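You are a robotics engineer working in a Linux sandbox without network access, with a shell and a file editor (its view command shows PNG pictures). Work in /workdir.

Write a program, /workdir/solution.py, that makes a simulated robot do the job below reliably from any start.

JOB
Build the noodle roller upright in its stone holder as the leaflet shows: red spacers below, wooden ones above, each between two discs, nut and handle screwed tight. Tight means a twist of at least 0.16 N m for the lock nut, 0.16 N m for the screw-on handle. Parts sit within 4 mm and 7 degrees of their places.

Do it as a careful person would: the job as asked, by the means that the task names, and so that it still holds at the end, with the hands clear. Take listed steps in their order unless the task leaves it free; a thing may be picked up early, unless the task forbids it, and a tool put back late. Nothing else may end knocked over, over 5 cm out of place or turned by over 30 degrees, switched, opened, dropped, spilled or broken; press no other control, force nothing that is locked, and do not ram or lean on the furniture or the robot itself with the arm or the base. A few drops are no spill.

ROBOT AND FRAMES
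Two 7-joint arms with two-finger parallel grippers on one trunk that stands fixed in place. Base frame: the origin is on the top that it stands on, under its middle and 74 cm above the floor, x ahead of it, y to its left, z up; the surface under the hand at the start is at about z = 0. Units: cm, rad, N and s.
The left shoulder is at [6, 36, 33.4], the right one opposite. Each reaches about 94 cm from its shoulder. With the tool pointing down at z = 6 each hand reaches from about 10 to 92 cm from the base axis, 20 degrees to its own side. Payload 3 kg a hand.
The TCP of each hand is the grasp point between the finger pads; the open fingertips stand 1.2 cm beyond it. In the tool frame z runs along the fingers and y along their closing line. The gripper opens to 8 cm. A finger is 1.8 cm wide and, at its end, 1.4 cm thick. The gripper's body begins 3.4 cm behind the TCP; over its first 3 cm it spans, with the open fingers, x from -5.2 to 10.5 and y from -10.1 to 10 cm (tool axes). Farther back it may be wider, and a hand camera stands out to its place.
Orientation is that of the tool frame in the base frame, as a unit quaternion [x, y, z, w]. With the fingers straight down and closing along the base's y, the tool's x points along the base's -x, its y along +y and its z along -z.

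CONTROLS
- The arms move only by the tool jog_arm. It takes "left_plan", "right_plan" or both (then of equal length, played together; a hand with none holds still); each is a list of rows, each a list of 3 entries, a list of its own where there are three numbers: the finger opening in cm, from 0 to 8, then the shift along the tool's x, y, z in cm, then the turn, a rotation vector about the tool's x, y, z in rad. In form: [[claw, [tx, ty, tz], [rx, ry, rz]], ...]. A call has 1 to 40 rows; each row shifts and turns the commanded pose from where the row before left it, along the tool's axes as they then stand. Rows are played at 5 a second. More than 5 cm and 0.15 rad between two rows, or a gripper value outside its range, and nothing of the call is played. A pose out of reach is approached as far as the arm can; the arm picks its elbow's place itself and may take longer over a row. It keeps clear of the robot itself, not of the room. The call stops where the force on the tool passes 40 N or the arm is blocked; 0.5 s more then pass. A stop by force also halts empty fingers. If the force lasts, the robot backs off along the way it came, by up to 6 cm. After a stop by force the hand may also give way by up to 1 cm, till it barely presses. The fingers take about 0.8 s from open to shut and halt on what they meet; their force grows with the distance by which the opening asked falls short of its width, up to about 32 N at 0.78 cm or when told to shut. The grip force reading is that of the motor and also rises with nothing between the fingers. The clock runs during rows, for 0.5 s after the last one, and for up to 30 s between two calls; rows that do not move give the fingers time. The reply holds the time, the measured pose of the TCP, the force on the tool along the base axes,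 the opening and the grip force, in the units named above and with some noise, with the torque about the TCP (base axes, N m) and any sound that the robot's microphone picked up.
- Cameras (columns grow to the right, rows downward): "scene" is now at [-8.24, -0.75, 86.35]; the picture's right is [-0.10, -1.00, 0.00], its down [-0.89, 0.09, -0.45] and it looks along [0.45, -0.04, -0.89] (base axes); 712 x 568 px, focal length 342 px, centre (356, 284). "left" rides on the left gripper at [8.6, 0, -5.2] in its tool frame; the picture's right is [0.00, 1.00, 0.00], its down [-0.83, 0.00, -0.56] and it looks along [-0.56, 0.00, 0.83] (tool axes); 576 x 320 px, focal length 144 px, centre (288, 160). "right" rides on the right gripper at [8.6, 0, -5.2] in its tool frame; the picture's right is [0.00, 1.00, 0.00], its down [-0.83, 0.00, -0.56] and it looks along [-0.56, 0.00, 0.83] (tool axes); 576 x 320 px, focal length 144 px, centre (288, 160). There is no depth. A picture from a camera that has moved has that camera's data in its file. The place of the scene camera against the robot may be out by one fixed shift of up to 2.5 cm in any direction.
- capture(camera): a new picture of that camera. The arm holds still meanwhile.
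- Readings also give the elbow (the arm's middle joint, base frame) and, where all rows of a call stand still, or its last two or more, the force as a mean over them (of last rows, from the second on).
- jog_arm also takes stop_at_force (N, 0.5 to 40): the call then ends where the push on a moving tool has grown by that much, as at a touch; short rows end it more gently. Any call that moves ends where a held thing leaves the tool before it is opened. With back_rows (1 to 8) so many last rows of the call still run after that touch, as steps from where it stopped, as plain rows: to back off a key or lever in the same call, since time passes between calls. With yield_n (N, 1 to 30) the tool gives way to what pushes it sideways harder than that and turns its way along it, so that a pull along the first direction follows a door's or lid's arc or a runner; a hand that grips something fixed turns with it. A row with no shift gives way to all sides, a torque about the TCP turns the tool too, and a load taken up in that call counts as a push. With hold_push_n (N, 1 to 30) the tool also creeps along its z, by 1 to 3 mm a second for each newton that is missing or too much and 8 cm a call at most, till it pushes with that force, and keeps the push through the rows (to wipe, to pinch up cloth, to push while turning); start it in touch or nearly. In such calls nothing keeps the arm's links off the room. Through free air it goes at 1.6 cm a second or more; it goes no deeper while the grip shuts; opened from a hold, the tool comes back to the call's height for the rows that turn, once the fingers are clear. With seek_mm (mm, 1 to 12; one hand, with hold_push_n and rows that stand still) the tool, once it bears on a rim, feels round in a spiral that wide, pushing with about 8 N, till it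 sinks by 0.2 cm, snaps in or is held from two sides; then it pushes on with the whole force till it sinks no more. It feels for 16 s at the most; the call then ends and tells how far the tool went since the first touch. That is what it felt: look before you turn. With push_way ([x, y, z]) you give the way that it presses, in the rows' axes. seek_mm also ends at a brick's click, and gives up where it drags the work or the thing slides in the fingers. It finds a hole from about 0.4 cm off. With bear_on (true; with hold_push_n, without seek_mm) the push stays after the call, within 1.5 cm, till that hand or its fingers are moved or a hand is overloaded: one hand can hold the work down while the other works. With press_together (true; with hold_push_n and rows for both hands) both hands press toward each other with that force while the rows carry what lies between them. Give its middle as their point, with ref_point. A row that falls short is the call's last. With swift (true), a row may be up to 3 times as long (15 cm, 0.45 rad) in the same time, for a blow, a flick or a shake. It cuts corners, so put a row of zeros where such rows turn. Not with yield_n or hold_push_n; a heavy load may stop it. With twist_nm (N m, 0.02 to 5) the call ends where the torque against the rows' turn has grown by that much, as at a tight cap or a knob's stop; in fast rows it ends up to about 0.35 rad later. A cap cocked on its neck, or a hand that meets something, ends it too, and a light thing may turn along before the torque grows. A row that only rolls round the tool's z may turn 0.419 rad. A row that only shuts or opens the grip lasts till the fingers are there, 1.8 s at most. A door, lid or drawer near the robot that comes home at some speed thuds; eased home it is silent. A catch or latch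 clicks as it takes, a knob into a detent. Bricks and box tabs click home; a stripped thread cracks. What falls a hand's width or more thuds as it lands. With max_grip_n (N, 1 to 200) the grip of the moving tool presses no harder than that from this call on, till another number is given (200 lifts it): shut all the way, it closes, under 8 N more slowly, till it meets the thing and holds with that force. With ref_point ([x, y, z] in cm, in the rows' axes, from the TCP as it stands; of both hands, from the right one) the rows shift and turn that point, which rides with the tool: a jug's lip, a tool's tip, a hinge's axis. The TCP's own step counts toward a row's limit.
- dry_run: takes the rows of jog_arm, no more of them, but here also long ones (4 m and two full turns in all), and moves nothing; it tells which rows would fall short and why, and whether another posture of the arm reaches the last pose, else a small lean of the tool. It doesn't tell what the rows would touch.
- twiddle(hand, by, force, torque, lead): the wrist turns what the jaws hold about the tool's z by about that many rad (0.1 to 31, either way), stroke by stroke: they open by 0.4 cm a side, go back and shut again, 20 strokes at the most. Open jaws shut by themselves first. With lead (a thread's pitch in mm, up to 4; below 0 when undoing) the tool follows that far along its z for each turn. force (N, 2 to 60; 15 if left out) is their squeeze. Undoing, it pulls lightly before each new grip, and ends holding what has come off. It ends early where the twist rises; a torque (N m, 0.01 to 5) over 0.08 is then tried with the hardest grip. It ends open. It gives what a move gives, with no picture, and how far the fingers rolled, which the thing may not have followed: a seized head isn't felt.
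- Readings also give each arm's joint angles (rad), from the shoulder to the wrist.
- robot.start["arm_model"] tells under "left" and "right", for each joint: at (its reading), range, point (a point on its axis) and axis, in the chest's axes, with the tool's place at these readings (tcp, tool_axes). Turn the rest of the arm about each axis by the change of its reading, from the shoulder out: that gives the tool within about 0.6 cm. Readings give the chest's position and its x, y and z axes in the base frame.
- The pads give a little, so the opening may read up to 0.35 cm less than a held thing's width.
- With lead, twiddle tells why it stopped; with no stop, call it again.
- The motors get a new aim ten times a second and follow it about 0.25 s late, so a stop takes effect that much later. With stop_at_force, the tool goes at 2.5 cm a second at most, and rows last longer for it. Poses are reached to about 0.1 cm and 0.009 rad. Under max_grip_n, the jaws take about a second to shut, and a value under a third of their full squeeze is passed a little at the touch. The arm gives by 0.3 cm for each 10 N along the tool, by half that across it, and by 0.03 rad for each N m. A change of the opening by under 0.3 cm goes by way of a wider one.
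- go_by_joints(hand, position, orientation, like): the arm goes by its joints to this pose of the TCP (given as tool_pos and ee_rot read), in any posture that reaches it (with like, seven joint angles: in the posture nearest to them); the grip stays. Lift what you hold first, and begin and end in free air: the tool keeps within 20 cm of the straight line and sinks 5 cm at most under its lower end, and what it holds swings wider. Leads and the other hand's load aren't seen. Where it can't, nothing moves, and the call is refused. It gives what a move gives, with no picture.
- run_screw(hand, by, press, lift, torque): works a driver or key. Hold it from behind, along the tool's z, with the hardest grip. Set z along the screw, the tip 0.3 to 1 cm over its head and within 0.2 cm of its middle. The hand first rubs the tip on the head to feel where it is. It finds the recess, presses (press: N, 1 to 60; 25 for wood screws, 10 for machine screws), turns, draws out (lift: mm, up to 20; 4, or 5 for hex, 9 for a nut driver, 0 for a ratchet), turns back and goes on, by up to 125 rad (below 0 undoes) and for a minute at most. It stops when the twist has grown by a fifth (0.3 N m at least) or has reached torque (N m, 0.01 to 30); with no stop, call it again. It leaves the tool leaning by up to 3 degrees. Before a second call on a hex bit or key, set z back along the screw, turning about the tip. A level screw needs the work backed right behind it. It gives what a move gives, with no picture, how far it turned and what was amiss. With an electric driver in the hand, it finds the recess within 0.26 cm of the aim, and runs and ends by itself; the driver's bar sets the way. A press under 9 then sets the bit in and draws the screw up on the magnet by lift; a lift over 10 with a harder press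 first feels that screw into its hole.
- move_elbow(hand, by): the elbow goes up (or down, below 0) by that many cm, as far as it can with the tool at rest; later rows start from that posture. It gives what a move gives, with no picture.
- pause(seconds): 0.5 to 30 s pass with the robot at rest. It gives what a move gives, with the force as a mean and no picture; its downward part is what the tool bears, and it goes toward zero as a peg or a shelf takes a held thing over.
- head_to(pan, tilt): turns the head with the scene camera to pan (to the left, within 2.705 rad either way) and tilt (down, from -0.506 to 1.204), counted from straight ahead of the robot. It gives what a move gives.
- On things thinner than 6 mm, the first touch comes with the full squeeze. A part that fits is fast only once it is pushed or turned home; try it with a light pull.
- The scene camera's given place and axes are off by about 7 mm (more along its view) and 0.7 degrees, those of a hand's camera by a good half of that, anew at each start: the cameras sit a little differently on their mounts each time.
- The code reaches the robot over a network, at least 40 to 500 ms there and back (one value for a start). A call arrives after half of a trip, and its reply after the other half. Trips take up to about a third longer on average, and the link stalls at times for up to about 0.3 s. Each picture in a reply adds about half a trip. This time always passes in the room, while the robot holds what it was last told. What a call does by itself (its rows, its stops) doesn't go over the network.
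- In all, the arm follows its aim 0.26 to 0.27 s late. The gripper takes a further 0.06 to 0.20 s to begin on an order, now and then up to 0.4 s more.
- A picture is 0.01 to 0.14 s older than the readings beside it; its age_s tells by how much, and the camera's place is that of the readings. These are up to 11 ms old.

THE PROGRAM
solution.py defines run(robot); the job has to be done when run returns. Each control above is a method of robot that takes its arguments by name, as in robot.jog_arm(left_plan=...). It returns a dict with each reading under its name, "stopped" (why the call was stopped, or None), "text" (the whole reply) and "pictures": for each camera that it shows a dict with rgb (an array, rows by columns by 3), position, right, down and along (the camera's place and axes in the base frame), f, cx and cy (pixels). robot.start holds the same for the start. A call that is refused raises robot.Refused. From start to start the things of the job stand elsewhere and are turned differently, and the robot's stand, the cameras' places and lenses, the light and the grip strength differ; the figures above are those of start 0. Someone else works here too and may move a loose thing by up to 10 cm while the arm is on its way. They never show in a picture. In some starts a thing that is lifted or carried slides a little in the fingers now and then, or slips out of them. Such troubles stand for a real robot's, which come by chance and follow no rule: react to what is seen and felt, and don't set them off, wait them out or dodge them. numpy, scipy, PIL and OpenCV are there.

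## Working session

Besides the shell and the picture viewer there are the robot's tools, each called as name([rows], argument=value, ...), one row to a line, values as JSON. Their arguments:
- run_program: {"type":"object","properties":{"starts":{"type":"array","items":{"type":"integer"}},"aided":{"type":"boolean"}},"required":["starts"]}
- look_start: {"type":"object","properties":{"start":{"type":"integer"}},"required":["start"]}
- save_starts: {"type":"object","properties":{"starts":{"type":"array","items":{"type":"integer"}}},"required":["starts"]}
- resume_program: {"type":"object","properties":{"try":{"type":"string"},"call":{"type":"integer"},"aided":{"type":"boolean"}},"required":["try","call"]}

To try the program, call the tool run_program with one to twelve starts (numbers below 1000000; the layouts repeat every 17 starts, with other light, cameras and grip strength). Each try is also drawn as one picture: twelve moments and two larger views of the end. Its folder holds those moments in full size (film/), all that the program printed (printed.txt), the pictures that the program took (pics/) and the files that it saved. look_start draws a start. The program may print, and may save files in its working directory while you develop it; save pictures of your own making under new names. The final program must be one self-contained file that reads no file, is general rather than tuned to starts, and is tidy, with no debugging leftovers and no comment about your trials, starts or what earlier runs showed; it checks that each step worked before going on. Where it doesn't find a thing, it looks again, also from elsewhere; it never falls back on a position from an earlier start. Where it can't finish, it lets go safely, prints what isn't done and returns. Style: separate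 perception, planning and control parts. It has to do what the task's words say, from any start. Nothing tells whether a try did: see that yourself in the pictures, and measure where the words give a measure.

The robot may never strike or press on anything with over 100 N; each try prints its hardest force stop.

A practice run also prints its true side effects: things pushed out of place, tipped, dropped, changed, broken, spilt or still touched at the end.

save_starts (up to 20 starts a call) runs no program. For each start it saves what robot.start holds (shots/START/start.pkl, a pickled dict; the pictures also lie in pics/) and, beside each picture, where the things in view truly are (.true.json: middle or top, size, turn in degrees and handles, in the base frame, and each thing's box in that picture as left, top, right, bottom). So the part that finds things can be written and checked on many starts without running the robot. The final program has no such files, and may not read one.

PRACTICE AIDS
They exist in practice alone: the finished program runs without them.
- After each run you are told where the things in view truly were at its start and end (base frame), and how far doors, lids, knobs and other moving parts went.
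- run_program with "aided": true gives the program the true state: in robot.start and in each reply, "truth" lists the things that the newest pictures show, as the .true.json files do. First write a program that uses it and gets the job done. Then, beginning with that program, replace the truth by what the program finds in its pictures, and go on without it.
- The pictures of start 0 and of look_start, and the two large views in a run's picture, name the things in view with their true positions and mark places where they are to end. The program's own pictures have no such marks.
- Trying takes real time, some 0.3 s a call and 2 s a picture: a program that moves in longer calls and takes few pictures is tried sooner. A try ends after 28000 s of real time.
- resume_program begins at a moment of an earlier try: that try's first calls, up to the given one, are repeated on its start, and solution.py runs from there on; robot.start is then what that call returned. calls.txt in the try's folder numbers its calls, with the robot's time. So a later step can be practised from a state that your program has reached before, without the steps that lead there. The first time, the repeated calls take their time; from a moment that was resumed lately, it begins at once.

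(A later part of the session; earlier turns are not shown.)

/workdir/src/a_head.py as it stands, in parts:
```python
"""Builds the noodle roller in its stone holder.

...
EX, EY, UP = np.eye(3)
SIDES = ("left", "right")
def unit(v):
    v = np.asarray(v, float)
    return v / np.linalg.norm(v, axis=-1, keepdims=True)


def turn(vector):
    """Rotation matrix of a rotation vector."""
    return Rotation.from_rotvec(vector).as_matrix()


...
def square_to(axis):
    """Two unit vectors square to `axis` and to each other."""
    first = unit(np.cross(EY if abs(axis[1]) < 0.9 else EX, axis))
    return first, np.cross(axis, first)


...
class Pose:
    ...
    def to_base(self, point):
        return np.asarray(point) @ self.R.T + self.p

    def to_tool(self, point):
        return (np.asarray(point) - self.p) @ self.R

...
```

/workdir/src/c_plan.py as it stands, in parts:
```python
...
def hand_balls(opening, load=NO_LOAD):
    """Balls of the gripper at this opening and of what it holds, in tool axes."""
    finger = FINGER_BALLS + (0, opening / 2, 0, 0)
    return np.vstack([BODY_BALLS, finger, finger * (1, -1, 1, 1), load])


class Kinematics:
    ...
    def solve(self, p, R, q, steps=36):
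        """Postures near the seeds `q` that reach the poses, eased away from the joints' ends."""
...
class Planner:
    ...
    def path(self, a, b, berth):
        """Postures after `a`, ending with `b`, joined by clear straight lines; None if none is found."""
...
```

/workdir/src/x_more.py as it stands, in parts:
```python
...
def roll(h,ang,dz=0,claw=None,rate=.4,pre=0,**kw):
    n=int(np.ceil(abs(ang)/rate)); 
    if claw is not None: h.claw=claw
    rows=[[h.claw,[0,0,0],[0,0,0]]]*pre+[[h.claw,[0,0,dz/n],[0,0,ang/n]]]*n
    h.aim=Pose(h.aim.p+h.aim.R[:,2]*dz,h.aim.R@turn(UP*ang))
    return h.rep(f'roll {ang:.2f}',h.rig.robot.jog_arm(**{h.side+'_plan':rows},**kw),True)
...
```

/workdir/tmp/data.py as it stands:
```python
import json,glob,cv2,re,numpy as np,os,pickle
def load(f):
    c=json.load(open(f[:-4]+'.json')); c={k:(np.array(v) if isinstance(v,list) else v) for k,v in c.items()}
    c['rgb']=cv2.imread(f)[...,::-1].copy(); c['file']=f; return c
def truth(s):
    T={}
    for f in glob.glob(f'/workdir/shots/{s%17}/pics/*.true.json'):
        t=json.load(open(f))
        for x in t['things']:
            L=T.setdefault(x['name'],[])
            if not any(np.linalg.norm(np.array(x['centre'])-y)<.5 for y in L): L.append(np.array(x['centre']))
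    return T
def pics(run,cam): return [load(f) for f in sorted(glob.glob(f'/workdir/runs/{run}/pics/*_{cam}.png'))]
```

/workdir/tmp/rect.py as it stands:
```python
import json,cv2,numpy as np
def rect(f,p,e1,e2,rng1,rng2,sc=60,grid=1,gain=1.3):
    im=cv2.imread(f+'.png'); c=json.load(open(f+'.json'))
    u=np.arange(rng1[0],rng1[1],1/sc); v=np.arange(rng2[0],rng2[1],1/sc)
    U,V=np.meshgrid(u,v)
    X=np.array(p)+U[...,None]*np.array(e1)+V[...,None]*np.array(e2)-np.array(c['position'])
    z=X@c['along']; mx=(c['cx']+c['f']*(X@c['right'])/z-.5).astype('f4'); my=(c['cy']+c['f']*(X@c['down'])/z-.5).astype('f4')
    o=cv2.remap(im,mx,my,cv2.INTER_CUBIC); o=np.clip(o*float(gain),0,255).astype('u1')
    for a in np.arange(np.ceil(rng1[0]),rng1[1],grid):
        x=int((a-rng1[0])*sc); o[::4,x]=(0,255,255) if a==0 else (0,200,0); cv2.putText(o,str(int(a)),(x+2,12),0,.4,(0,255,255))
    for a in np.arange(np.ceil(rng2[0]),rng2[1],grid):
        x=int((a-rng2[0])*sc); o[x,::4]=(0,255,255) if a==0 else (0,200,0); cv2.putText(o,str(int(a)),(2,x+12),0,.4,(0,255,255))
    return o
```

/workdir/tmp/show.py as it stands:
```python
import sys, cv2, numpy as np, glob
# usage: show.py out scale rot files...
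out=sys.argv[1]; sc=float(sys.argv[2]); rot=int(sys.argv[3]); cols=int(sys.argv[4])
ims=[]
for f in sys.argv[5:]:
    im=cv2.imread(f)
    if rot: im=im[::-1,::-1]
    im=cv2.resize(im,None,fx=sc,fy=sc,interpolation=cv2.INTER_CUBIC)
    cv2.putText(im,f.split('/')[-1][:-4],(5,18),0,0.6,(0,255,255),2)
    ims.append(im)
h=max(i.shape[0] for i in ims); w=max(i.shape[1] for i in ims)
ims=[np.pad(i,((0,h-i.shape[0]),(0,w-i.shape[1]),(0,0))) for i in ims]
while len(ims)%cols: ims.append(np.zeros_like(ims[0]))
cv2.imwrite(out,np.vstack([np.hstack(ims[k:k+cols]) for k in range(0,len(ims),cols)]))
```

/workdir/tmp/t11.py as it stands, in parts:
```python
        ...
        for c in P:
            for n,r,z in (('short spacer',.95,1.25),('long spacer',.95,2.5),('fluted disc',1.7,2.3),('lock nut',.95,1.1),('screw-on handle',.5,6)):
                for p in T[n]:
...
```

View /workdir/start0/pics/000_scene.png

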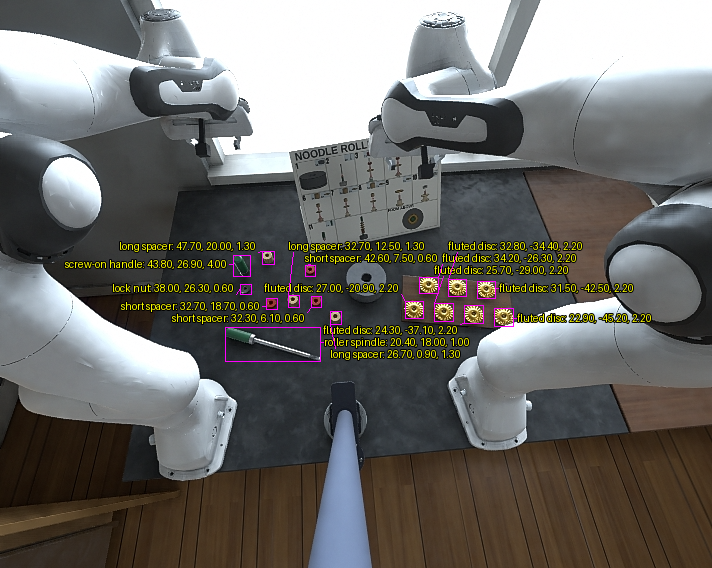

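```bash
cd /workdir; P=runs/015_start1/pics; python3 tmp/show.py tmp/a.png 1 0 2 $P/005_left.png $P/007_right.png $P/010_left.png $P/013_left.png $P/015_left.png $P/018_left.png $P/022_left.png $P/027_right.png $P/030_right.png $P/032_right.png; cat $P/005_left.json; cat runs/015_start1/calls.txt | head -20 | cut -c1-260; python3 - <<'E'
import sys; sys.path.insert(0,'tmp')
from data import *
for s in range(17):
    T=truth(s); print(s,{k[:9]:[v[:2].round(0).astype(int).tolist() for v in L] for k,L in T.items()})
E
```

```text
{"position": [35.95, 56.62, 41.21], "right": [1.0, -0.0007, 0.0006], "down": [-0.0009, -0.8272, 0.562], "along": [0.0001, -0.562, -0.8272], "f": 144.2, "cx": 288.0, "cy": 160.0, "age_s": 0.086}1 1.4 s jog_arm
2 2.8 s jog_arm
3 5.5 s go_by_joints
4 5.6 s capture
5 9.1 s go_by_joints
6 9.2 s capture
7 9.3 s capture
8 12.2 s go_by_joints
9 12.3 s capture
10 15.7 s go_by_joints
11 15.7 s capture
12 18.8 s go_by_joints
13 18.9 s capture
14 26.1 s go_by_joints
15 26.1 s capture
16 28.3 s go_by_joints
17 29.6 s go_by_joints
18 29.6 s capture
19 31.5 s go_by_joints
20 33.1 s go_by_joints
0 {'roller sp': [[20, 18]], 'fluted di': [[27, -21], [26, -29], [24, -37], [23, -45], [34, -26], [33, -34], [32, -42]], 'short spa': [[32, 6], [33, 19], [43, 8]], 'long spac': [[33, 12], [27, 1], [48, 20]], 'lock nut': [[38, 26]], 'screw-on ': [[44, 27]]}
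1 {'roller sp': [[23, 21]], 'fluted di': [[24, -20], [24, -28], [25, -36], [26, -44], [32, -23], [33, -31], [33, -39]], 'short spa': [[21, 3], [32, 21], [35, 15]], 'long spac': [[29, 16], [38, 10], [38, 22]], 'lock nut': [[37, 28]], 'screw-on ': [[48, 31]]}
2 {'roller sp': [[15, 0]], 'fluted di': [[30, -29], [28, -37], [27, -46], [26, -54], [37, -34], [36, -43], [35, -51]], 'short spa': [[37, -7], [30, 3], [35, 1]], 'long spac': [[23, -10], [46, -5], [46, 4]], 'lock nut': [[23, 14]], 'screw-on ': [[52, 16]]}
3 {'roller sp': [[18, 7]], 'fluted di': [[25, -21], [26, -29], [26, -37], [26, -46], [33, -25], [34, -33], [34, -41]], 'short spa': [[37, 0], [34, 18], [32, 4]], 'long spac': [[30, 10], [40, 6], [40, 20]], 'lock nut': [[26, 22]], 'screw-on ': [[45, 21]]}
4 {'roller sp': [[15, 6]], 'fluted di': [[26, -26], [29, -34], [32, -41], [35, -49], [34, -27], [38, -35], [40, -42]], 'short spa': [[31, 4], [31, 15], [45, 13]], 'long spac': [[26, 1], [40, 4], [38, 17]], 'lock nut': [[36, 24]], 'screw-on ': [[46, 24]]}
5 {'roller sp': [[17, 11]], 'fluted di': [[20, -21], [20, -30], [20, -38], [28, -26], [28, -34], [28, -42]], 'short spa': [[28, -5], [36, 6], [36, 14]], 'long spac': [[32, 14], [43, 4], [46, 13]], 'lock nut': [[27, 27]], 'screw-on ': [[40, 28]], 'leaflet': [[56, -14]]}
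6 {'roller sp': [[24, 20]], 'fluted di': [[29, -23], [32, -31], [34, -39], [37, -47], [38, -25], [41, -33], [43, -40]], 'short spa': [[27, 2], [34, 19], [40, 6]], 'long spac': [[34, 12], [47, 2], [46, 14]], 'lock nut': [[41, 26]], 'screw-on ': [[43, 20]]}
7 {'roller sp': [[12, 4]], 'fluted di': [[28, -32], [26, -40], [23, -48], [34, -39], [32, -47], [29, -54]], 'short spa': [[38, -9], [39, 11], [31, 6]], 'long spac': [[24, -1], [42, -4], [36, 1]], 'lock nut': [[30, 18]], 'screw-on ': [[43, 16]], 'stone hol': [[36, -18]]}
8 {'roller sp': [[26, 22]], 'fluted di': [[28, -25], [30, -33], [31, -41], [33, -49], [37, -27], [39, -35], [40, -43]], 'short spa': [[40, 3], [33, 10], [47, 1]], 'long spac': [[27, -1], [46, 7], [46, 14]], 'lock nut': [[21, 24]], 'screw-on ': [[42, 29]]}
9 {'roller sp': [[17, 20]], 'fluted di': [[32, -24], [31, -32], [30, -40], [29, -48], [40, -29], [39, -37], [37, -45]], 'short spa': [[27, 0], [41, 6], [32, 11]], 'long spac': [[21, 1], [33, 5], [41, 13]], 'lock nut': [[29, 29]], 'screw-on ': [[36, 27]]}
10 {'roller sp': [[15, 9]], 'fluted di': [[32, -24], [32, -32], [32, -40], [32, -48], [40, -28], [40, -36], [40, -44]], 'short spa': [[27, 1], [29, 17], [40, 11]], 'long spac': [[27, 11], [41, 4], [47, 7]], 'lock nut': [[28, 22]], 'screw-on ': [[46, 16]]}
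11 {'roller sp': [[13, 11]], 'fluted di': [[33, -25], [31, -33], [29, -41], [27, -49], [40, -31], [38, -39], [36, -47]], 'short spa': [[15, -13], [24, 14], [34, 8]], 'long spac': [[28, 6], [44, -13], [37, 14]], 'lock nut': [[31, 18]], 'screw-on ': [[35, 24]]}
12 {'roller sp': [[23, 16]], 'fluted di': [[33, -25], [34, -33], [34, -41], [35, -49], [41, -28], [42, -36], [43, -44]], 'short spa': [[27, -3], [32, 19], [50, 12]], 'long spac': [[32, 12], [39, 5], [45, 17]], 'lock nut': [[32, 28]], 'screw-on ': [[42, 25]]}
13 {'roller sp': [[16, 7]], 'fluted di': [[31, -35], [32, -43], [33, -52], [34, -60], [39, -38], [40, -46], [41, -54]], 'short spa': [[21, -16], [33, -4], [45, 1]], 'long spac': [[27, -12], [43, -7], [52, 3]], 'lock nut': [[27, 12]], 'screw-on ': [[45, 7]]}
14 {'roller sp': [[16, 7]], 'fluted di': [[26, -22], [24, -30], [22, -38], [33, -28], [31, -36], [29, -44]], 'short spa': [[32, 6], [29, 19], [37, 6]], 'long spac': [[32, 12], [43, 6], [42, 16]], 'lock nut': [[26, 12]], 'screw-on ': [[39, 27]], 'leaflet': [[61, 0]]}
15 {'roller sp': [[16, 10]], 'fluted di': [[28, -25], [29, -33], [31, -41], [33, -49], [36, -27], [38, -35], [40, -43]], 'short spa': [[20, -7], [34, 16], [44, 12]], 'long spac': [[35, 10], [42, 0], [28, 11]], 'lock nut': [[29, 27]], 'screw-on ': [[38, 23]]}
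16 {'roller sp': [[18, 18]], 'fluted di': [[19, -14], [21, -22], [23, -30], [26, -38], [28, -16], [30, -24], [32, -32]], 'short spa': [[32, 15], [34, 30], [40, 22]], 'long spac': [[46, 11], [41, 16], [34, 23]], 'lock nut': [[28, 37]], 'screw-on ': [[43, 39]]}
```

View /workdir/tmp/a.png

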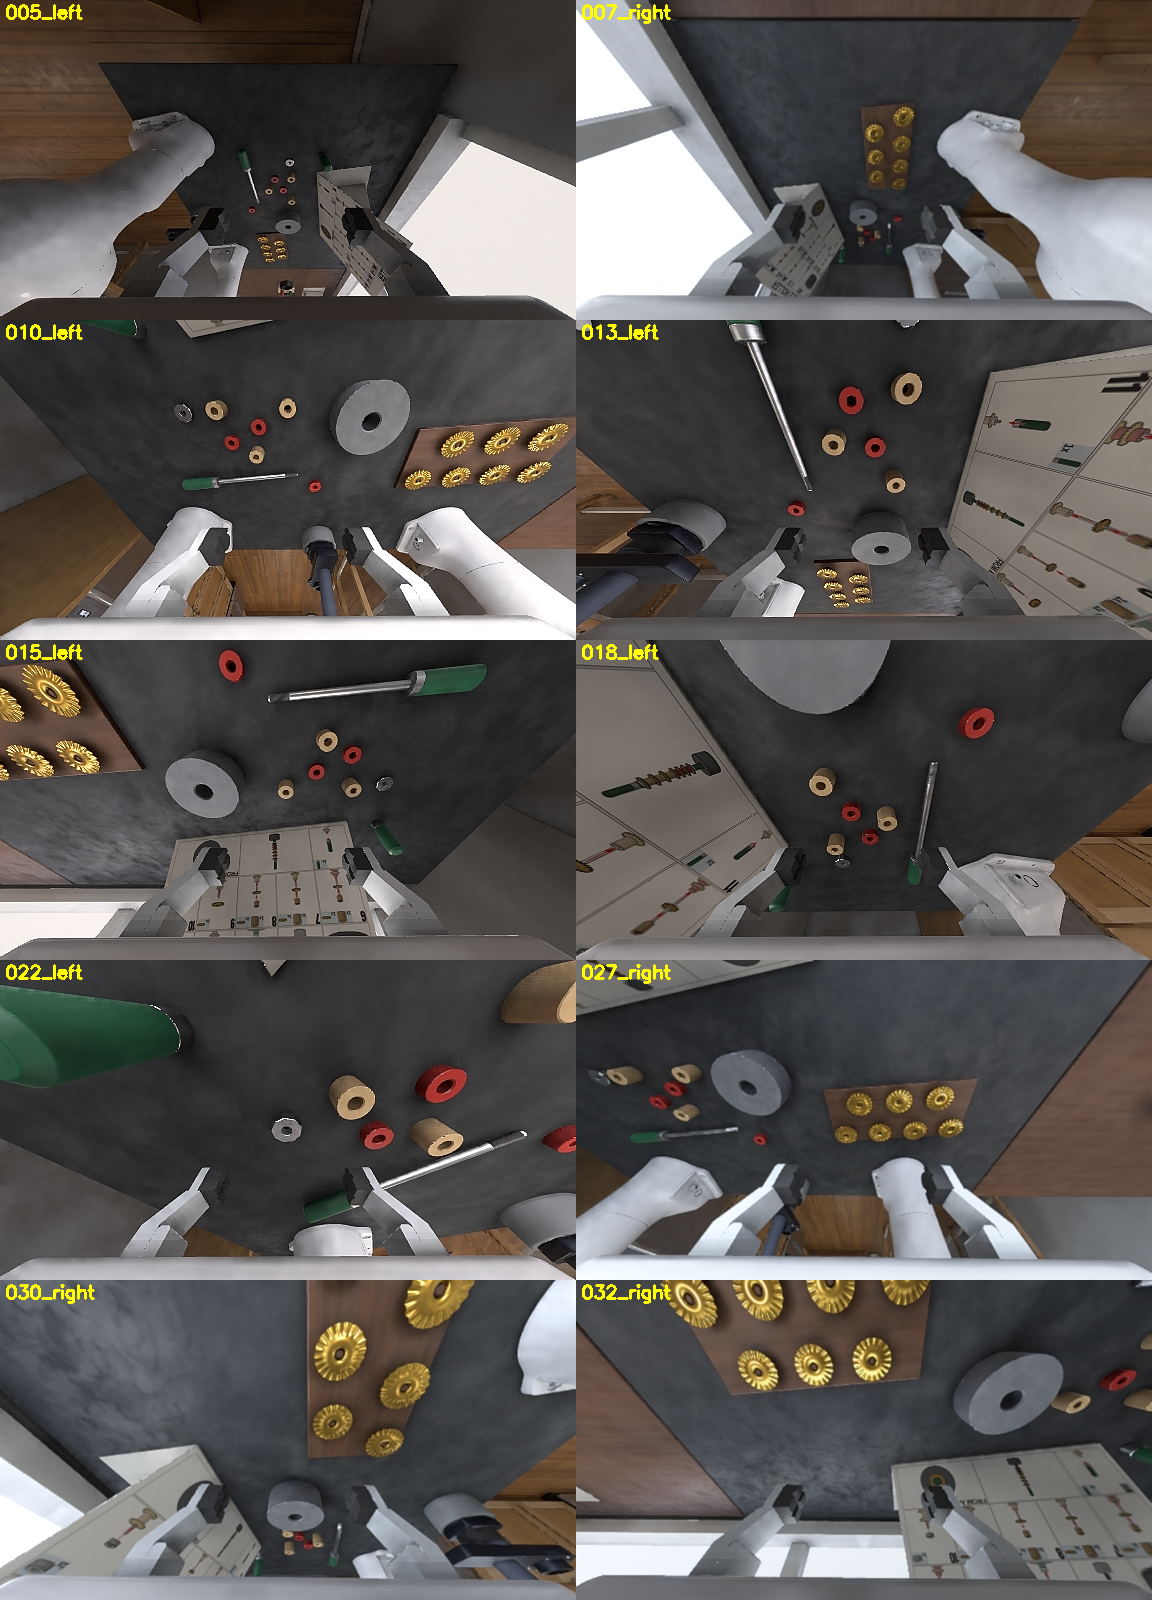

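```bash
cd /workdir; ls runs/008_start0/pics/*.png | xargs -n1 basename | tr '\n' ' '; echo; ls runs/009_start0/pics/*.png | xargs -n1 basename | tr '\n' ' '; echo; cat > tmp/crop.py <<'E'
import sys, cv2, numpy as np
# crop.py out x0 y0 x1 y1 scale cols files
out=sys.argv[1]; x0,y0,x1,y1=map(int,sys.argv[2:6]); sc=float(sys.argv[6]); cols=int(sys.argv[7]); ims=[]
for f in sys.argv[8:]:
    im=cv2.resize(cv2.imread(f)[y0:y1,x0:x1],None,fx=sc,fy=sc,interpolation=cv2.INTER_CUBIC)
    cv2.putText(im,f.split('/')[-1][:-4],(5,14),0,0.5,(0,255,255),1); ims.append(im)
while len(ims)%cols: ims.append(np.zeros_like(ims[0]))
cv2.imwrite(out,np.vstack([np.hstack(ims[k:k+cols]) for k in range(0,len(ims),cols)]))
E
python3 tmp/crop.py tmp/a.png 228 130 348 270 2.5 4 $(ls runs/009_start0/pics/*_{left,right}.png | sort | head -24)
```

```text
078_right.png 080_right.png 084_right.png 090_right.png 095_right.png 097_right.png 099_right.png 104_left.png 109_left.png 115_left.png 117_left.png 121_left.png 126_left.png 132_left.png 139_left.png 140_scene.png 
141_scene.png 148_right.png 161_right.png 173_left.png 182_left.png 191_right.png 204_right.png 216_left.png 226_left.png 237_right.png 248_right.png 258_left.png 270_left.png 280_right.png 292_right.png 304_left.png 313_left.png 324_right.png 336_right.png 344_left.png 352_left.png 363_right.png 376_right.png 385_scene.png 
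```

View /workdir/tmp/a.png

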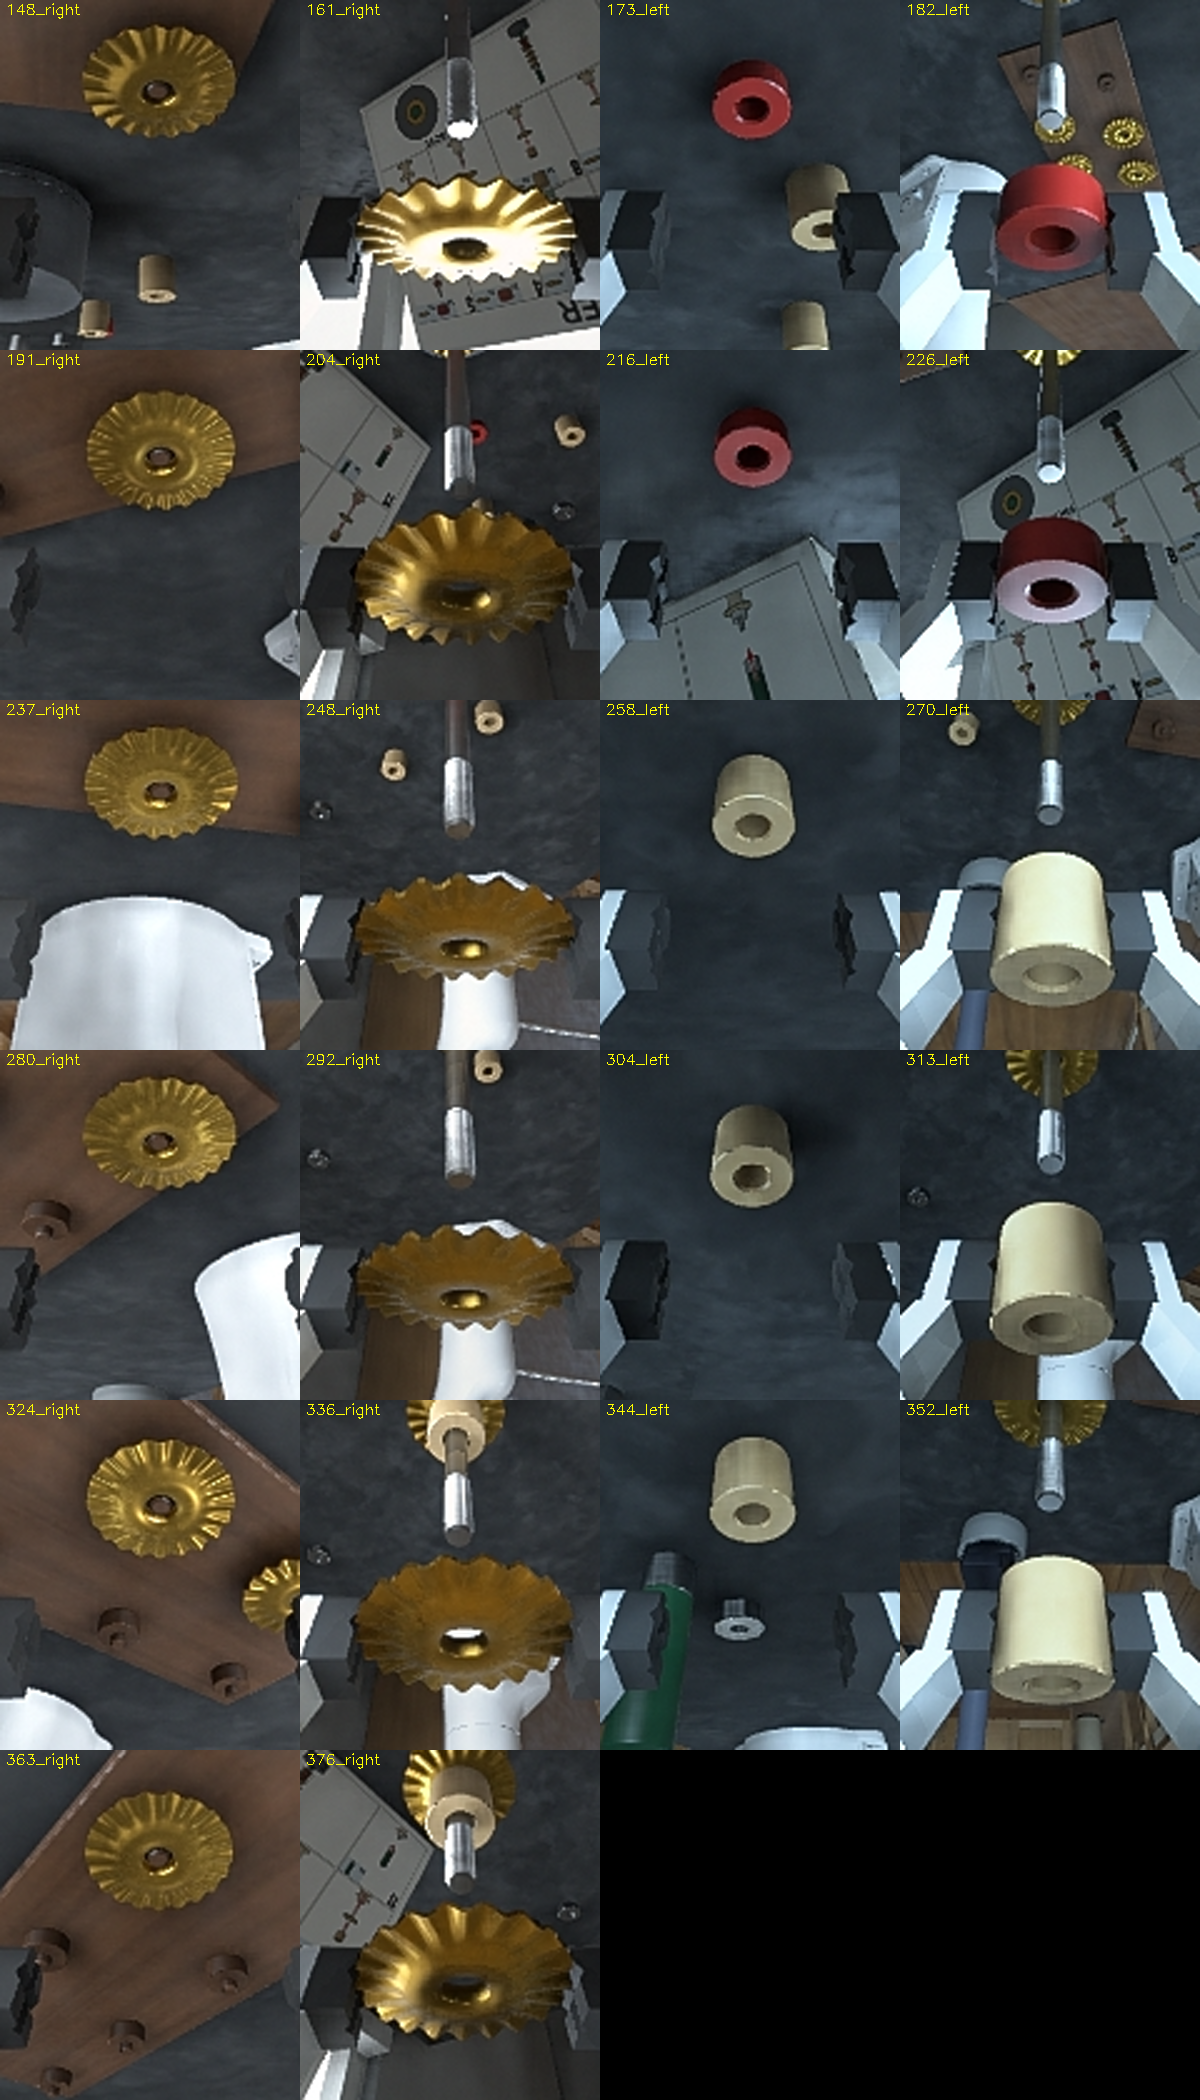

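```bash
cd /workdir; python3 - <<'E'
import sys; sys.path.insert(0,'tmp')
from rect import *
import numpy as np, cv2
from data import *
# look at the handle's ferrule and the nut closely
fs=['runs/015_start1/pics/022_left','runs/009_start0/pics/344_left']
import glob
print(sorted(glob.glob('runs/014_start0/pics/*.png')), sorted(glob.glob('runs/012_start0/pics/*.png')),sorted(glob.glob('runs/010_start0/pics/*.png')),sorted(glob.glob('runs/004_start0/pics/*.png')))
E
python3 tmp/crop.py tmp/a.png 208 60 368 300 2.5 3 runs/014_start0/pics/4{60,69,71}_left.png $(ls runs/010_start0/pics/*_left.png | head -3)
```

```text
['runs/014_start0/pics/452_left.png', 'runs/014_start0/pics/455_left.png', 'runs/014_start0/pics/456_right.png', 'runs/014_start0/pics/460_left.png', 'runs/014_start0/pics/469_left.png', 'runs/014_start0/pics/471_left.png', 'runs/014_start0/pics/472_right.png', 'runs/014_start0/pics/475_left.png', 'runs/014_start0/pics/477_left.png', 'runs/014_start0/pics/481_left.png', 'runs/014_start0/pics/486_left.png', 'runs/014_start0/pics/491_left.png', 'runs/014_start0/pics/497_left.png', 'runs/014_start0/pics/502_left.png', 'runs/014_start0/pics/507_left.png', 'runs/014_start0/pics/512_left.png', 'runs/014_start0/pics/518_left.png', 'runs/014_start0/pics/523_left.png', 'runs/014_start0/pics/528_left.png', 'runs/014_start0/pics/534_left.png', 'runs/014_start0/pics/539_right.png', 'runs/014_start0/pics/540_scene.png'] ['runs/012_start0/pics/377_scene.png', 'runs/012_start0/pics/379_left.png', 'runs/012_start0/pics/392_left.png', 'runs/012_start0/pics/399_right.png', 'runs/012_start0/pics/403_right.png', 'runs/012_start0/pics/404_scene.png', 'runs/012_start0/pics/407_left.png', 'runs/012_start0/pics/410_left.png', 'runs/012_start0/pics/415_left.png', 'runs/012_start0/pics/421_left.png',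 'runs/012_start0/pics/426_left.png', 'runs/012_start0/pics/431_left.png', 'runs/012_start0/pics/437_left.png', 'runs/012_start0/pics/442_left.png', 'runs/012_start0/pics/447_left.png'] ['runs/010_start0/pics/376_scene.png', 'runs/010_start0/pics/378_left.png', 'runs/010_start0/pics/386_left.png', 'runs/010_start0/pics/390_left.png', 'runs/010_start0/pics/393_left.png', 'runs/010_start0/pics/396_left.png', 'runs/010_start0/pics/397_right.png'] ['runs/004_start0/pics/000_left.png', 'runs/004_start0/pics/000_right.png', 'runs/004_start0/pics/000_scene.png', 'runs/004_start0/pics/005_left.png', 'runs/004_start0/pics/007_left.png', 'runs/004_start0/pics/011_left.png', 'runs/004_start0/pics/013_left.png', 'runs/004_start0/pics/017_left.png', 'runs/004_start0/pics/021_right.png', 'runs/004_start0/pics/022_left.png', 'runs/004_start0/pics/025_right.png', 'runs/004_start0/pics/028_right.png', 'runs/004_start0/pics/029_left.png', 'runs/004_start0/pics/030_scene.png', 'runs/004_start0/pics/032_left.png', 'runs/004_start0/pics/033_right.png']
```

View /workdir/tmp/a.png

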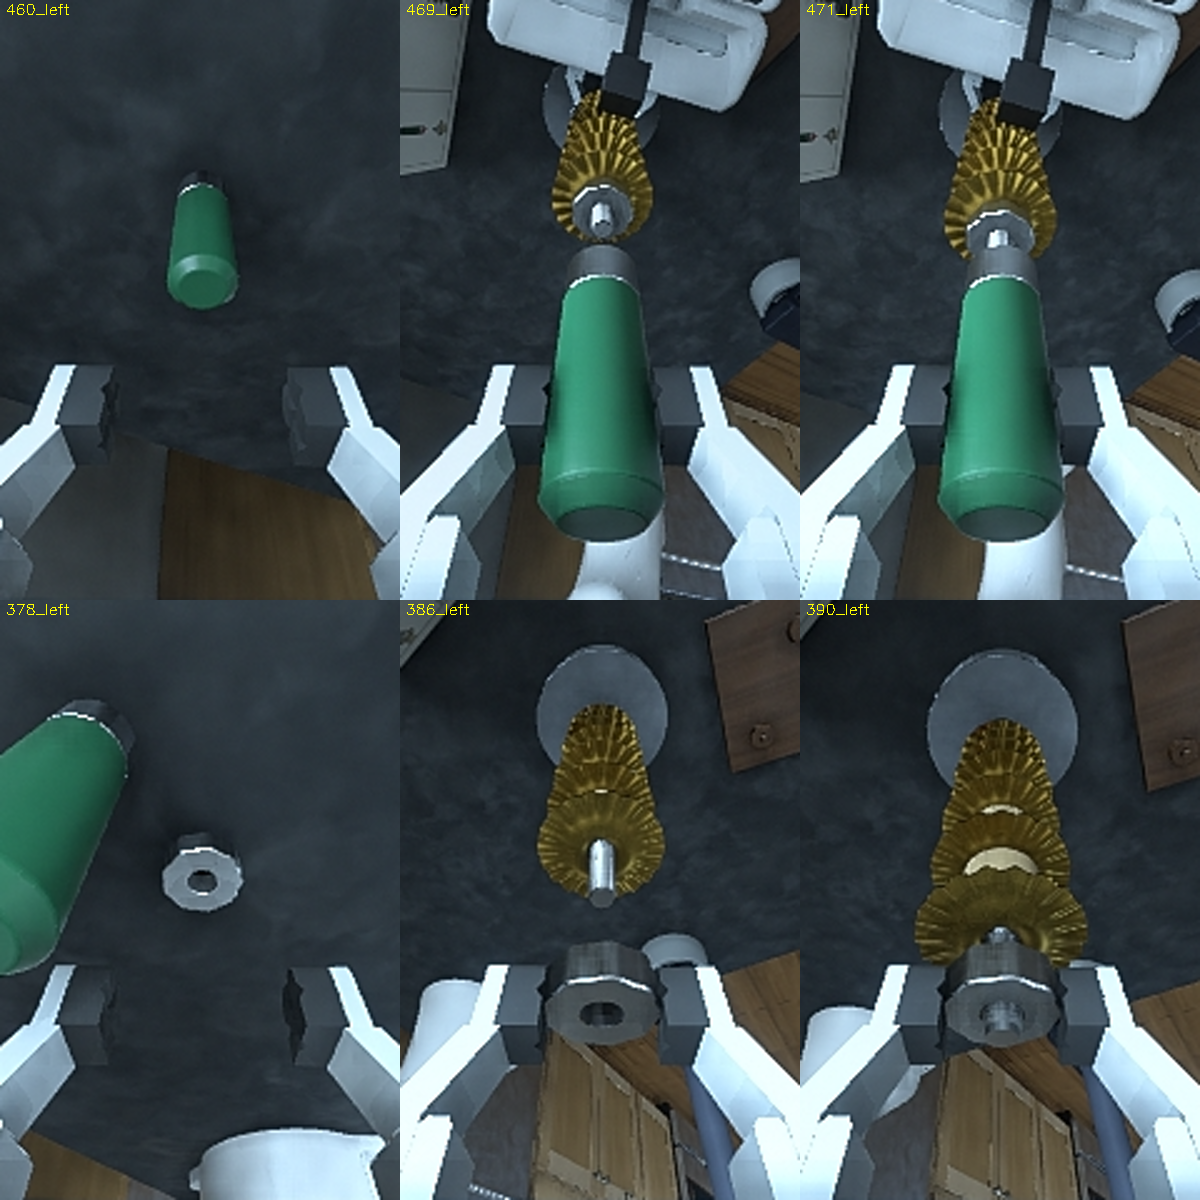

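```bash
cd /workdir; cat >> src/a_head.py <<'E'
@dataclass(frozen=True)
class Kind:
    """A round part: `rings` (height from its middle, radius) span the piece of it that has
    the `colour`; `face` lists the radii of the edges on an end face."""
    name: str
    colour: str
    radius: float
    length: float
    rings: tuple
    face: tuple = ()


def drum(name, colour, radius, length, face=()):
    return Kind(name, colour, radius, length, ((-length / 2, radius), (length / 2, radius)), face)


DISC = Kind("disc", "gold", 2.6, 0.6, ((0.0, 2.6),))
RED = drum("red spacer", "red", 1.4, 1.25, (0.62, 1.4))
WOOD = drum("wooden spacer", "wood", 1.4, 2.5, (0.62, 1.4))
NUT = drum("lock nut", "steel", 1.42, 1.1, (0.52, 1.38))
HANDLE = Kind("handle", "green", 1.3, 8.0, ((-2.6, 1.25), (3.5, 1.3), (4.0, 1.0)))
HOLDER = drum("holder", "stone", 5.6, 5.0, (1.55, 5.6))
GRIP = Kind("spindle's grip", "green", 1.3, 6.8, ((-3.4, 1.0), (-2.9, 1.3), (3.4, 1.25)))
THREAD = drum("spindle's thread", "steel", 0.5, 2.7, (0.45,))


@dataclass
class Thing:
    """A part with the place of its middle and its axis."""
    kind: Kind
    centre: np.ndarray
    axis: np.ndarray = field(default_factory=UP.copy)

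    def ring(self, height, radius, count=48):
        first, second = square_to(self.axis)
        angles = np.linspace(0, 2 * np.pi, count, endpoint=False)[:, None]
        return self.centre + height * self.axis + radius * (np.cos(angles) * first + np.sin(angles) * second)

    def at(self, centre):
        return Thing(self.kind, np.asarray(centre, float), self.axis)


E
cat > src/b_see.py <<'E'
# ======================================================================================
# Perception
# ======================================================================================

# The mix of red, green and blue in which each colour stands out; for greys, plain brightness.
TONES = {"red": (1, -0.5, -0.5), "green": (-0.8, 1, -0.2), "gold": (0.4, 0.6, -1), "wood": (0.7, 0.3, -0.8),
         "steel": (0.3, 0.4, 0.3), "stone": (0.3, 0.4, 0.3)}
GREYS = ("steel", "stone")
TABLE = np.mgrid[10:48:1.5, -45:40:1.5, 0:1].reshape(3, -1).T


def sample(image, pixels):
    """Values of an image between its pixels."""
    return ndimage.map_coordinates(image, np.moveaxis(pixels[..., ::-1], -1, 0), order=1, mode="nearest")


class Picture:
    """One picture of a hand's camera. `mount` is the camera's shift and turn against its stated
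    place; it is shared by all pictures of that camera, so a better value improves them all."""
    COARSE = 4

    def __init__(self, shot, mount, balls):
        self.stated = Pose(np.array(shot["position"], float),
                           Rotation.from_matrix(np.array([shot["right"], shot["down"], shot["along"]]).T).as_matrix())
        self.mount, self.focal, self.middle = mount, shot["f"], np.array([shot["cx"], shot["cy"]]) - 0.5
        self.size = np.array(shot["rgb"].shape[1::-1])
        self.robot_depth = self._depth_of(*balls)
        self.rgb = self._balanced(shot["rgb"].astype(np.float32))
        self.maps = {}

    def camera(self, mount=None):
        mount = self.mount if mount is None else mount
        return Pose(self.stated.to_base(mount[:3]), self.stated.R @ turn(mount[3:]))

    def project(self, points, mount=None):
        local = self.camera(mount).to_tool(points)
        return self.middle + self.focal * local[..., :2] / local[..., 2:].clip(0.5)

    def rays(self, pixels):
        flat = (pixels - self.middle) / self.focal
        return unit(np.concatenate([flat, np.ones_like(flat[..., :1])], -1)) @ self.camera().R.T

    def inside(self, pixels, border=2):
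        return ((pixels >= border) & (pixels < self.size - 1 - border)).all(-1)

    def sees(self, points, wedges=()):
        """Whether points are in the picture and hidden neither by the robot nor by the leaflet."""
        camera, pixels = self.camera(), self.project(points)
        lines = points - camera.p
        cells = (np.clip(pixels, 0, self.size - 1) / self.COARSE).astype(int)
        clear = np.linalg.norm(lines, axis=-1) < self.robot_depth[cells[..., 1], cells[..., 0]]
        for normals, offsets in wedges:
            slope = lines @ normals.T
            share = (offsets - normals @ camera.p) / np.where(slope == 0, 1e-9, slope)
            clear &= np.where(slope < 0, share, 0).max(-1) > np.where(slope >= 0, share, 1).min(-1).clip(None, 1)
        return clear & self.inside(pixels) & (lines @ camera.R[:, 2] > 1.5)

    def _depth_of(self, centres, radii):
        grid = np.stack(np.meshgrid(*(np.arange(0, n, self.COARSE) + self.COARSE / 2 for n in self.size)), -1)
        offsets = centres - self.camera().p
        outside = np.linalg.norm(offsets, axis=1) > radii + 1
        along = self.rays(grid) @ offsets[outside].T
        hit = (along > 0) & ((offsets[outside] ** 2).sum(1) - along ** 2 < radii[outside] ** 2)
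        return np.where(hit, along, np.inf).min(-1)

    def _balanced(self, rgb):
        """The picture with the table turned neutral grey."""
        pixels = self.project(TABLE[self.sees(TABLE)]).round().astype(int)
        table = rgb[pixels[:, 1], pixels[:, 0]] if len(pixels) > 60 else rgb[::4, ::4].reshape(-1, 3)
        logs = np.log(table + 4)
        return rgb / np.exp(np.median(logs - logs[:, 1:2], 0))

    def tone(self, colour):
        if ("tone", colour) not in self.maps:
            self.maps["tone", colour] = ndimage.gaussian_filter(self.rgb @ np.float32(TONES[colour]), 0.7)
        return self.maps["tone", colour]

    def mask(self, colour):
        """1 where the picture has this colour, else 0."""
        if not ("mask", colour) in self.maps:
            logs = np.log(ndimage.gaussian_filter(self.rgb, (0.6, 0.6, 0)) + 4)
            a, b = logs[..., 0] - logs[..., 1], logs[..., 1] - logs[..., 2]
            masks = {"red": a - 1.5 * b.clip(0) > 0.3, "green": (a < -0.2) & (b > 0),
                     "gold": (b > 0.42) & (b > 2.1 * a) & (a > -0.05),
                     "wood": (a > 0.04) & (a < 0.4) & (b > 0.12) & (b < 0.6) & (b > 1.1 * a) & (b < 3 * a)}
            self.maps.update({("mask", name): mask.astype(np.float32) for name, mask in masks.items()})
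        return self.maps["mask", colour]


def trace(corners, spacing):
    """Evenly spaced points on a closed convex curve and their outward normals."""
    hull = cv2.convexHull(corners.astype(np.float32))[:, 0].astype(float)
    steps = np.roll(hull, -1, 0) - hull
    lengths = np.linalg.norm(steps, axis=1).clip(1e-6)
    ends = np.cumsum(lengths)
    count = int(np.clip(ends[-1] / spacing, 12, 110))
    marks = (np.arange(count) + 0.5) * ends[-1] / count
    side = np.searchsorted(ends, marks)
    along = steps[side] / lengths[side, None]
    return hull[side] + along * (marks - ends[side] + lengths[side])[:, None], along[:, ::-1] * (1, -1)


def outline(picture, thing):
    """Pixels and normals of a thing's edges, and which of them belong to its silhouette."""
    kind = thing.kind
    curves = [trace(picture.project(np.vstack([thing.ring(*ring) for ring in kind.rings])), 1.2)]
    height = (picture.camera().p - thing.centre) @ thing.axis
    if abs(height) > kind.length / 2 + 1:
        faces = [trace(picture.project(thing.ring(np.sign(height) * kind.length / 2, r)), 1.2) for r in kind.face]
        hull = curves[0][0].astype(np.float32)
        for pixels, normals in faces:
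            depth = np.array([cv2.pointPolygonTest(hull, tuple(pixel), True) for pixel in pixels])
            curves.append((pixels[depth > 1.2], normals[depth > 1.2]))
    pixels, normals = (np.vstack(part) for part in zip(*curves))
    return pixels, normals, np.arange(len(pixels)) < len(curves[0][0])


@dataclass
class Sighting:
    """Where the middle of a thing lies in a picture; `weight` turns a pixel error into standard errors."""
    picture: Picture
    pixel: np.ndarray
    weight: np.ndarray
    support: float

    def error(self, centre, mount=None):
        return self.weight @ (self.picture.project(centre, mount) - self.pixel)


def edge_strength(picture, colour, pixels, normals, rim):
    """How sharp an edge crosses each normal, from 0 to 1; a coloured rim has to fall off outward."""
    def slope(image):
        return sample(image, pixels - 0.7 * normals) - sample(image, pixels + 0.7 * normals)

    strength = np.abs(slope(picture.tone("steel")))
    if colour not in GREYS:
        strength = np.where(rim, slope(picture.tone(colour)).clip(0), 0.5 * strength)
    return strength * picture.inside(pixels)


def sight(picture, thing, reach, wedges=()):
    """Finds a thing's outline within `reach` cm of where it is expected; None if it is not there."""
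    if not picture.sees(thing.centre, wedges):
        return None
    pixels, normals, rim = outline(picture, thing)
    scale = picture.focal / picture.camera().to_tool(thing.centre)[2]
    wave = 0.2 * scale if thing.kind is DISC else 0.0
    span = max(reach * scale, 1.5)
    steps = np.linspace(-span, span, min(2 * int(span) + 3, 45))
    shifts = np.stack(np.meshgrid(steps, steps), -1).reshape(-1, 2)
    strength = edge_strength(picture, thing.kind.colour, pixels + shifts[:, None], normals, rim)
    scores = (strength / (strength + 10)).mean(1).reshape(len(steps), -1)
    scores = ndimage.gaussian_filter(scores, 0.5 * wave / (steps[1] - steps[0]), mode="nearest").ravel()
    shift = shifts[np.argmax(scores * (1 - 0.15 * (shifts ** 2).sum(1) / span ** 2))]
    design = np.column_stack([normals, rim])
    fit = np.r_[shift, 0.0]
    for width in (2.5, 1.8, 1.5):
        offsets = np.linspace(-1, 1, 25) * (width + 1.5 * wave)
        start = pixels + fit[:2] + fit[2] * rim[:, None] * normals
        strength = edge_strength(picture, thing.kind.colour, start + offsets[:, None, None] * normals, normals, rim)
        peak = strength.max(0).clip(1e-3)
        crest = (strength - 0.7 * peak).clip(0) * (np.abs(offsets[:, None] - offsets[strength.argmax(0)]) < 1.2)
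        found = offsets @ crest / crest.sum(0).clip(1e-6)
        trust = peak ** 2 / (peak ** 2 + 25) * (strength[[0, -1]].max(0) < 0.95 * peak)
        step = np.zeros(3)
        for _ in range(4):
            weights = trust / (1 + ((found - design @ step) / (0.6 + wave)) ** 2)
            normal = design.T @ (weights[:, None] * design) + np.diag([0.3, 0.3, 2.0])
            step = np.linalg.solve(normal, design.T @ (weights * found) - (0, 0, 2.0 * fit[2]))
        fit += step
    information = np.linalg.inv(np.linalg.inv(normal)[:2, :2] * (0.8 + wave) ** 2 + 0.15 ** 2 * np.eye(2))
    return Sighting(picture, picture.project(thing.centre) + fit[:2], np.linalg.cholesky(information).T,
                    weights.mean())
E
cat > tmp/lib.py <<'E'
import sys,os,time; sys.path.insert(0,'/workdir/tmp')
from data import *
for f in ('a_head','b_see','c_plan'): exec(compile(open(f'/workdir/src/{f}.py').read(),f,'exec'))
np.set_printoptions(suppress=True,linewidth=200,precision=2)
CAM=Pose(np.array([8.6,0,-5.2]),np.array([[0,1,0],[-.83,0,-.56],[-.56,0,.83]]).T)
CAM.R=Rotation.from_matrix(CAM.R).as_matrix()
def tool_of(c):
    R=np.array([c['right'],c['down'],c['along']]).T@CAM.R.T
    return Pose(c['position']-R@CAM.p,R)
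def mk(c,mount,opening=8):
    T=tool_of(c); b=hand_balls(opening)
    P=Picture(c,mount,(T.to_base(b[:,:3]),b[:,3])); P.file=c['file']; P.tool=T; P.raw=c['rgb']; return P
KN={'fluted disc':DISC,'short spacer':RED,'long spacer':WOOD,'lock nut':NUT,'screw-on handle':HANDLE,'stone holder':HOLDER}
ZC={DISC:2.2,RED:.625,WOOD:1.25,NUT:.55,HANDLE:4,HOLDER:2.5}
def things(s):
    return [Thing(KN[k],np.array([c[0],c[1],ZC[KN[k]]])) for k,L in truth(s).items() if k in KN for c in L]
def tile(P,thing,sg=None,half=None,size=200):
    px,n,rim=outline(P,thing); c=P.project(thing.centre)
    sh=0 if sg is None else sg.pixel-c
    half=half or max(np.abs(px-c).max()*1.4,10); k=size/2/half
    M=np.array([[k,0,size/2-k*c[0]],[0,k,size/2-k*c[1]]])
    im=cv2.warpAffine(np.ascontiguousarray(P.raw[...,::-1]),M,(size,size),flags=cv2.INTER_CUBIC)
    im=np.clip(im*1.3,0,255).astype('u1')
    for p in px+sh: cv2.circle(im,tuple((M@np.r_[p,1]).round().astype(int).tolist()),1,(255,0,255),-1) if 0 else im.__setitem__(tuple(np.clip((M@np.r_[p,1]).round().astype(int),0,size-1)[::-1]),(255,0,255))
    cv2.putText(im,os.path.basename(P.file)[:-4]+('' if sg is None else f' {sg.support:.2f}'),(2,12),0,.4,(0,255,255))
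    return im
def mont(ims,cols,out='/workdir/tmp/a.png'):
    ims=list(ims)
    while len(ims)%cols: ims.append(np.zeros_like(ims[0]))
    cv2.imwrite(out,np.vstack([np.hstack(ims[k:k+cols]) for k in range(0,len(ims),cols)]))
E
cat > tmp/p1.py <<'E'
from lib import *
s=int(sys.argv[1]); ims=[]
for side in SIDES:
    m=np.zeros(6); Ps=[mk(c,m) for c in pics(f'015_start{s}',side)[1:]]
    for P in Ps[1:4]:
        seen=set()
        for t in things(s):
            if t.kind in seen: continue
            t0=time.time(); sg=sight(P,t,1.2)
            if sg: ims.append(tile(P,t,sg,size=160)); seen.add(t.kind); print(t.kind.name,round(time.time()-t0,3),end='; ')
mont(ims,7)
E
python3 tmp/p1.py 1
```

```text
disc 0.008; red spacer 0.006; wooden spacer 0.007; lock nut 0.005; disc 0.006; red spacer 0.007; wooden spacer 0.011; disc 0.012; red spacer 0.012; wooden spacer 0.008; lock nut 0.005; handle 0.006; disc 0.006; red spacer 0.006; wooden spacer 0.007; lock nut 0.005; disc 0.008; red spacer 0.004; wooden spacer 0.005; lock nut 0.003; handle 0.004; disc 0.012; red spacer 0.009; wooden spacer 0.01; handle 0.008; 
```

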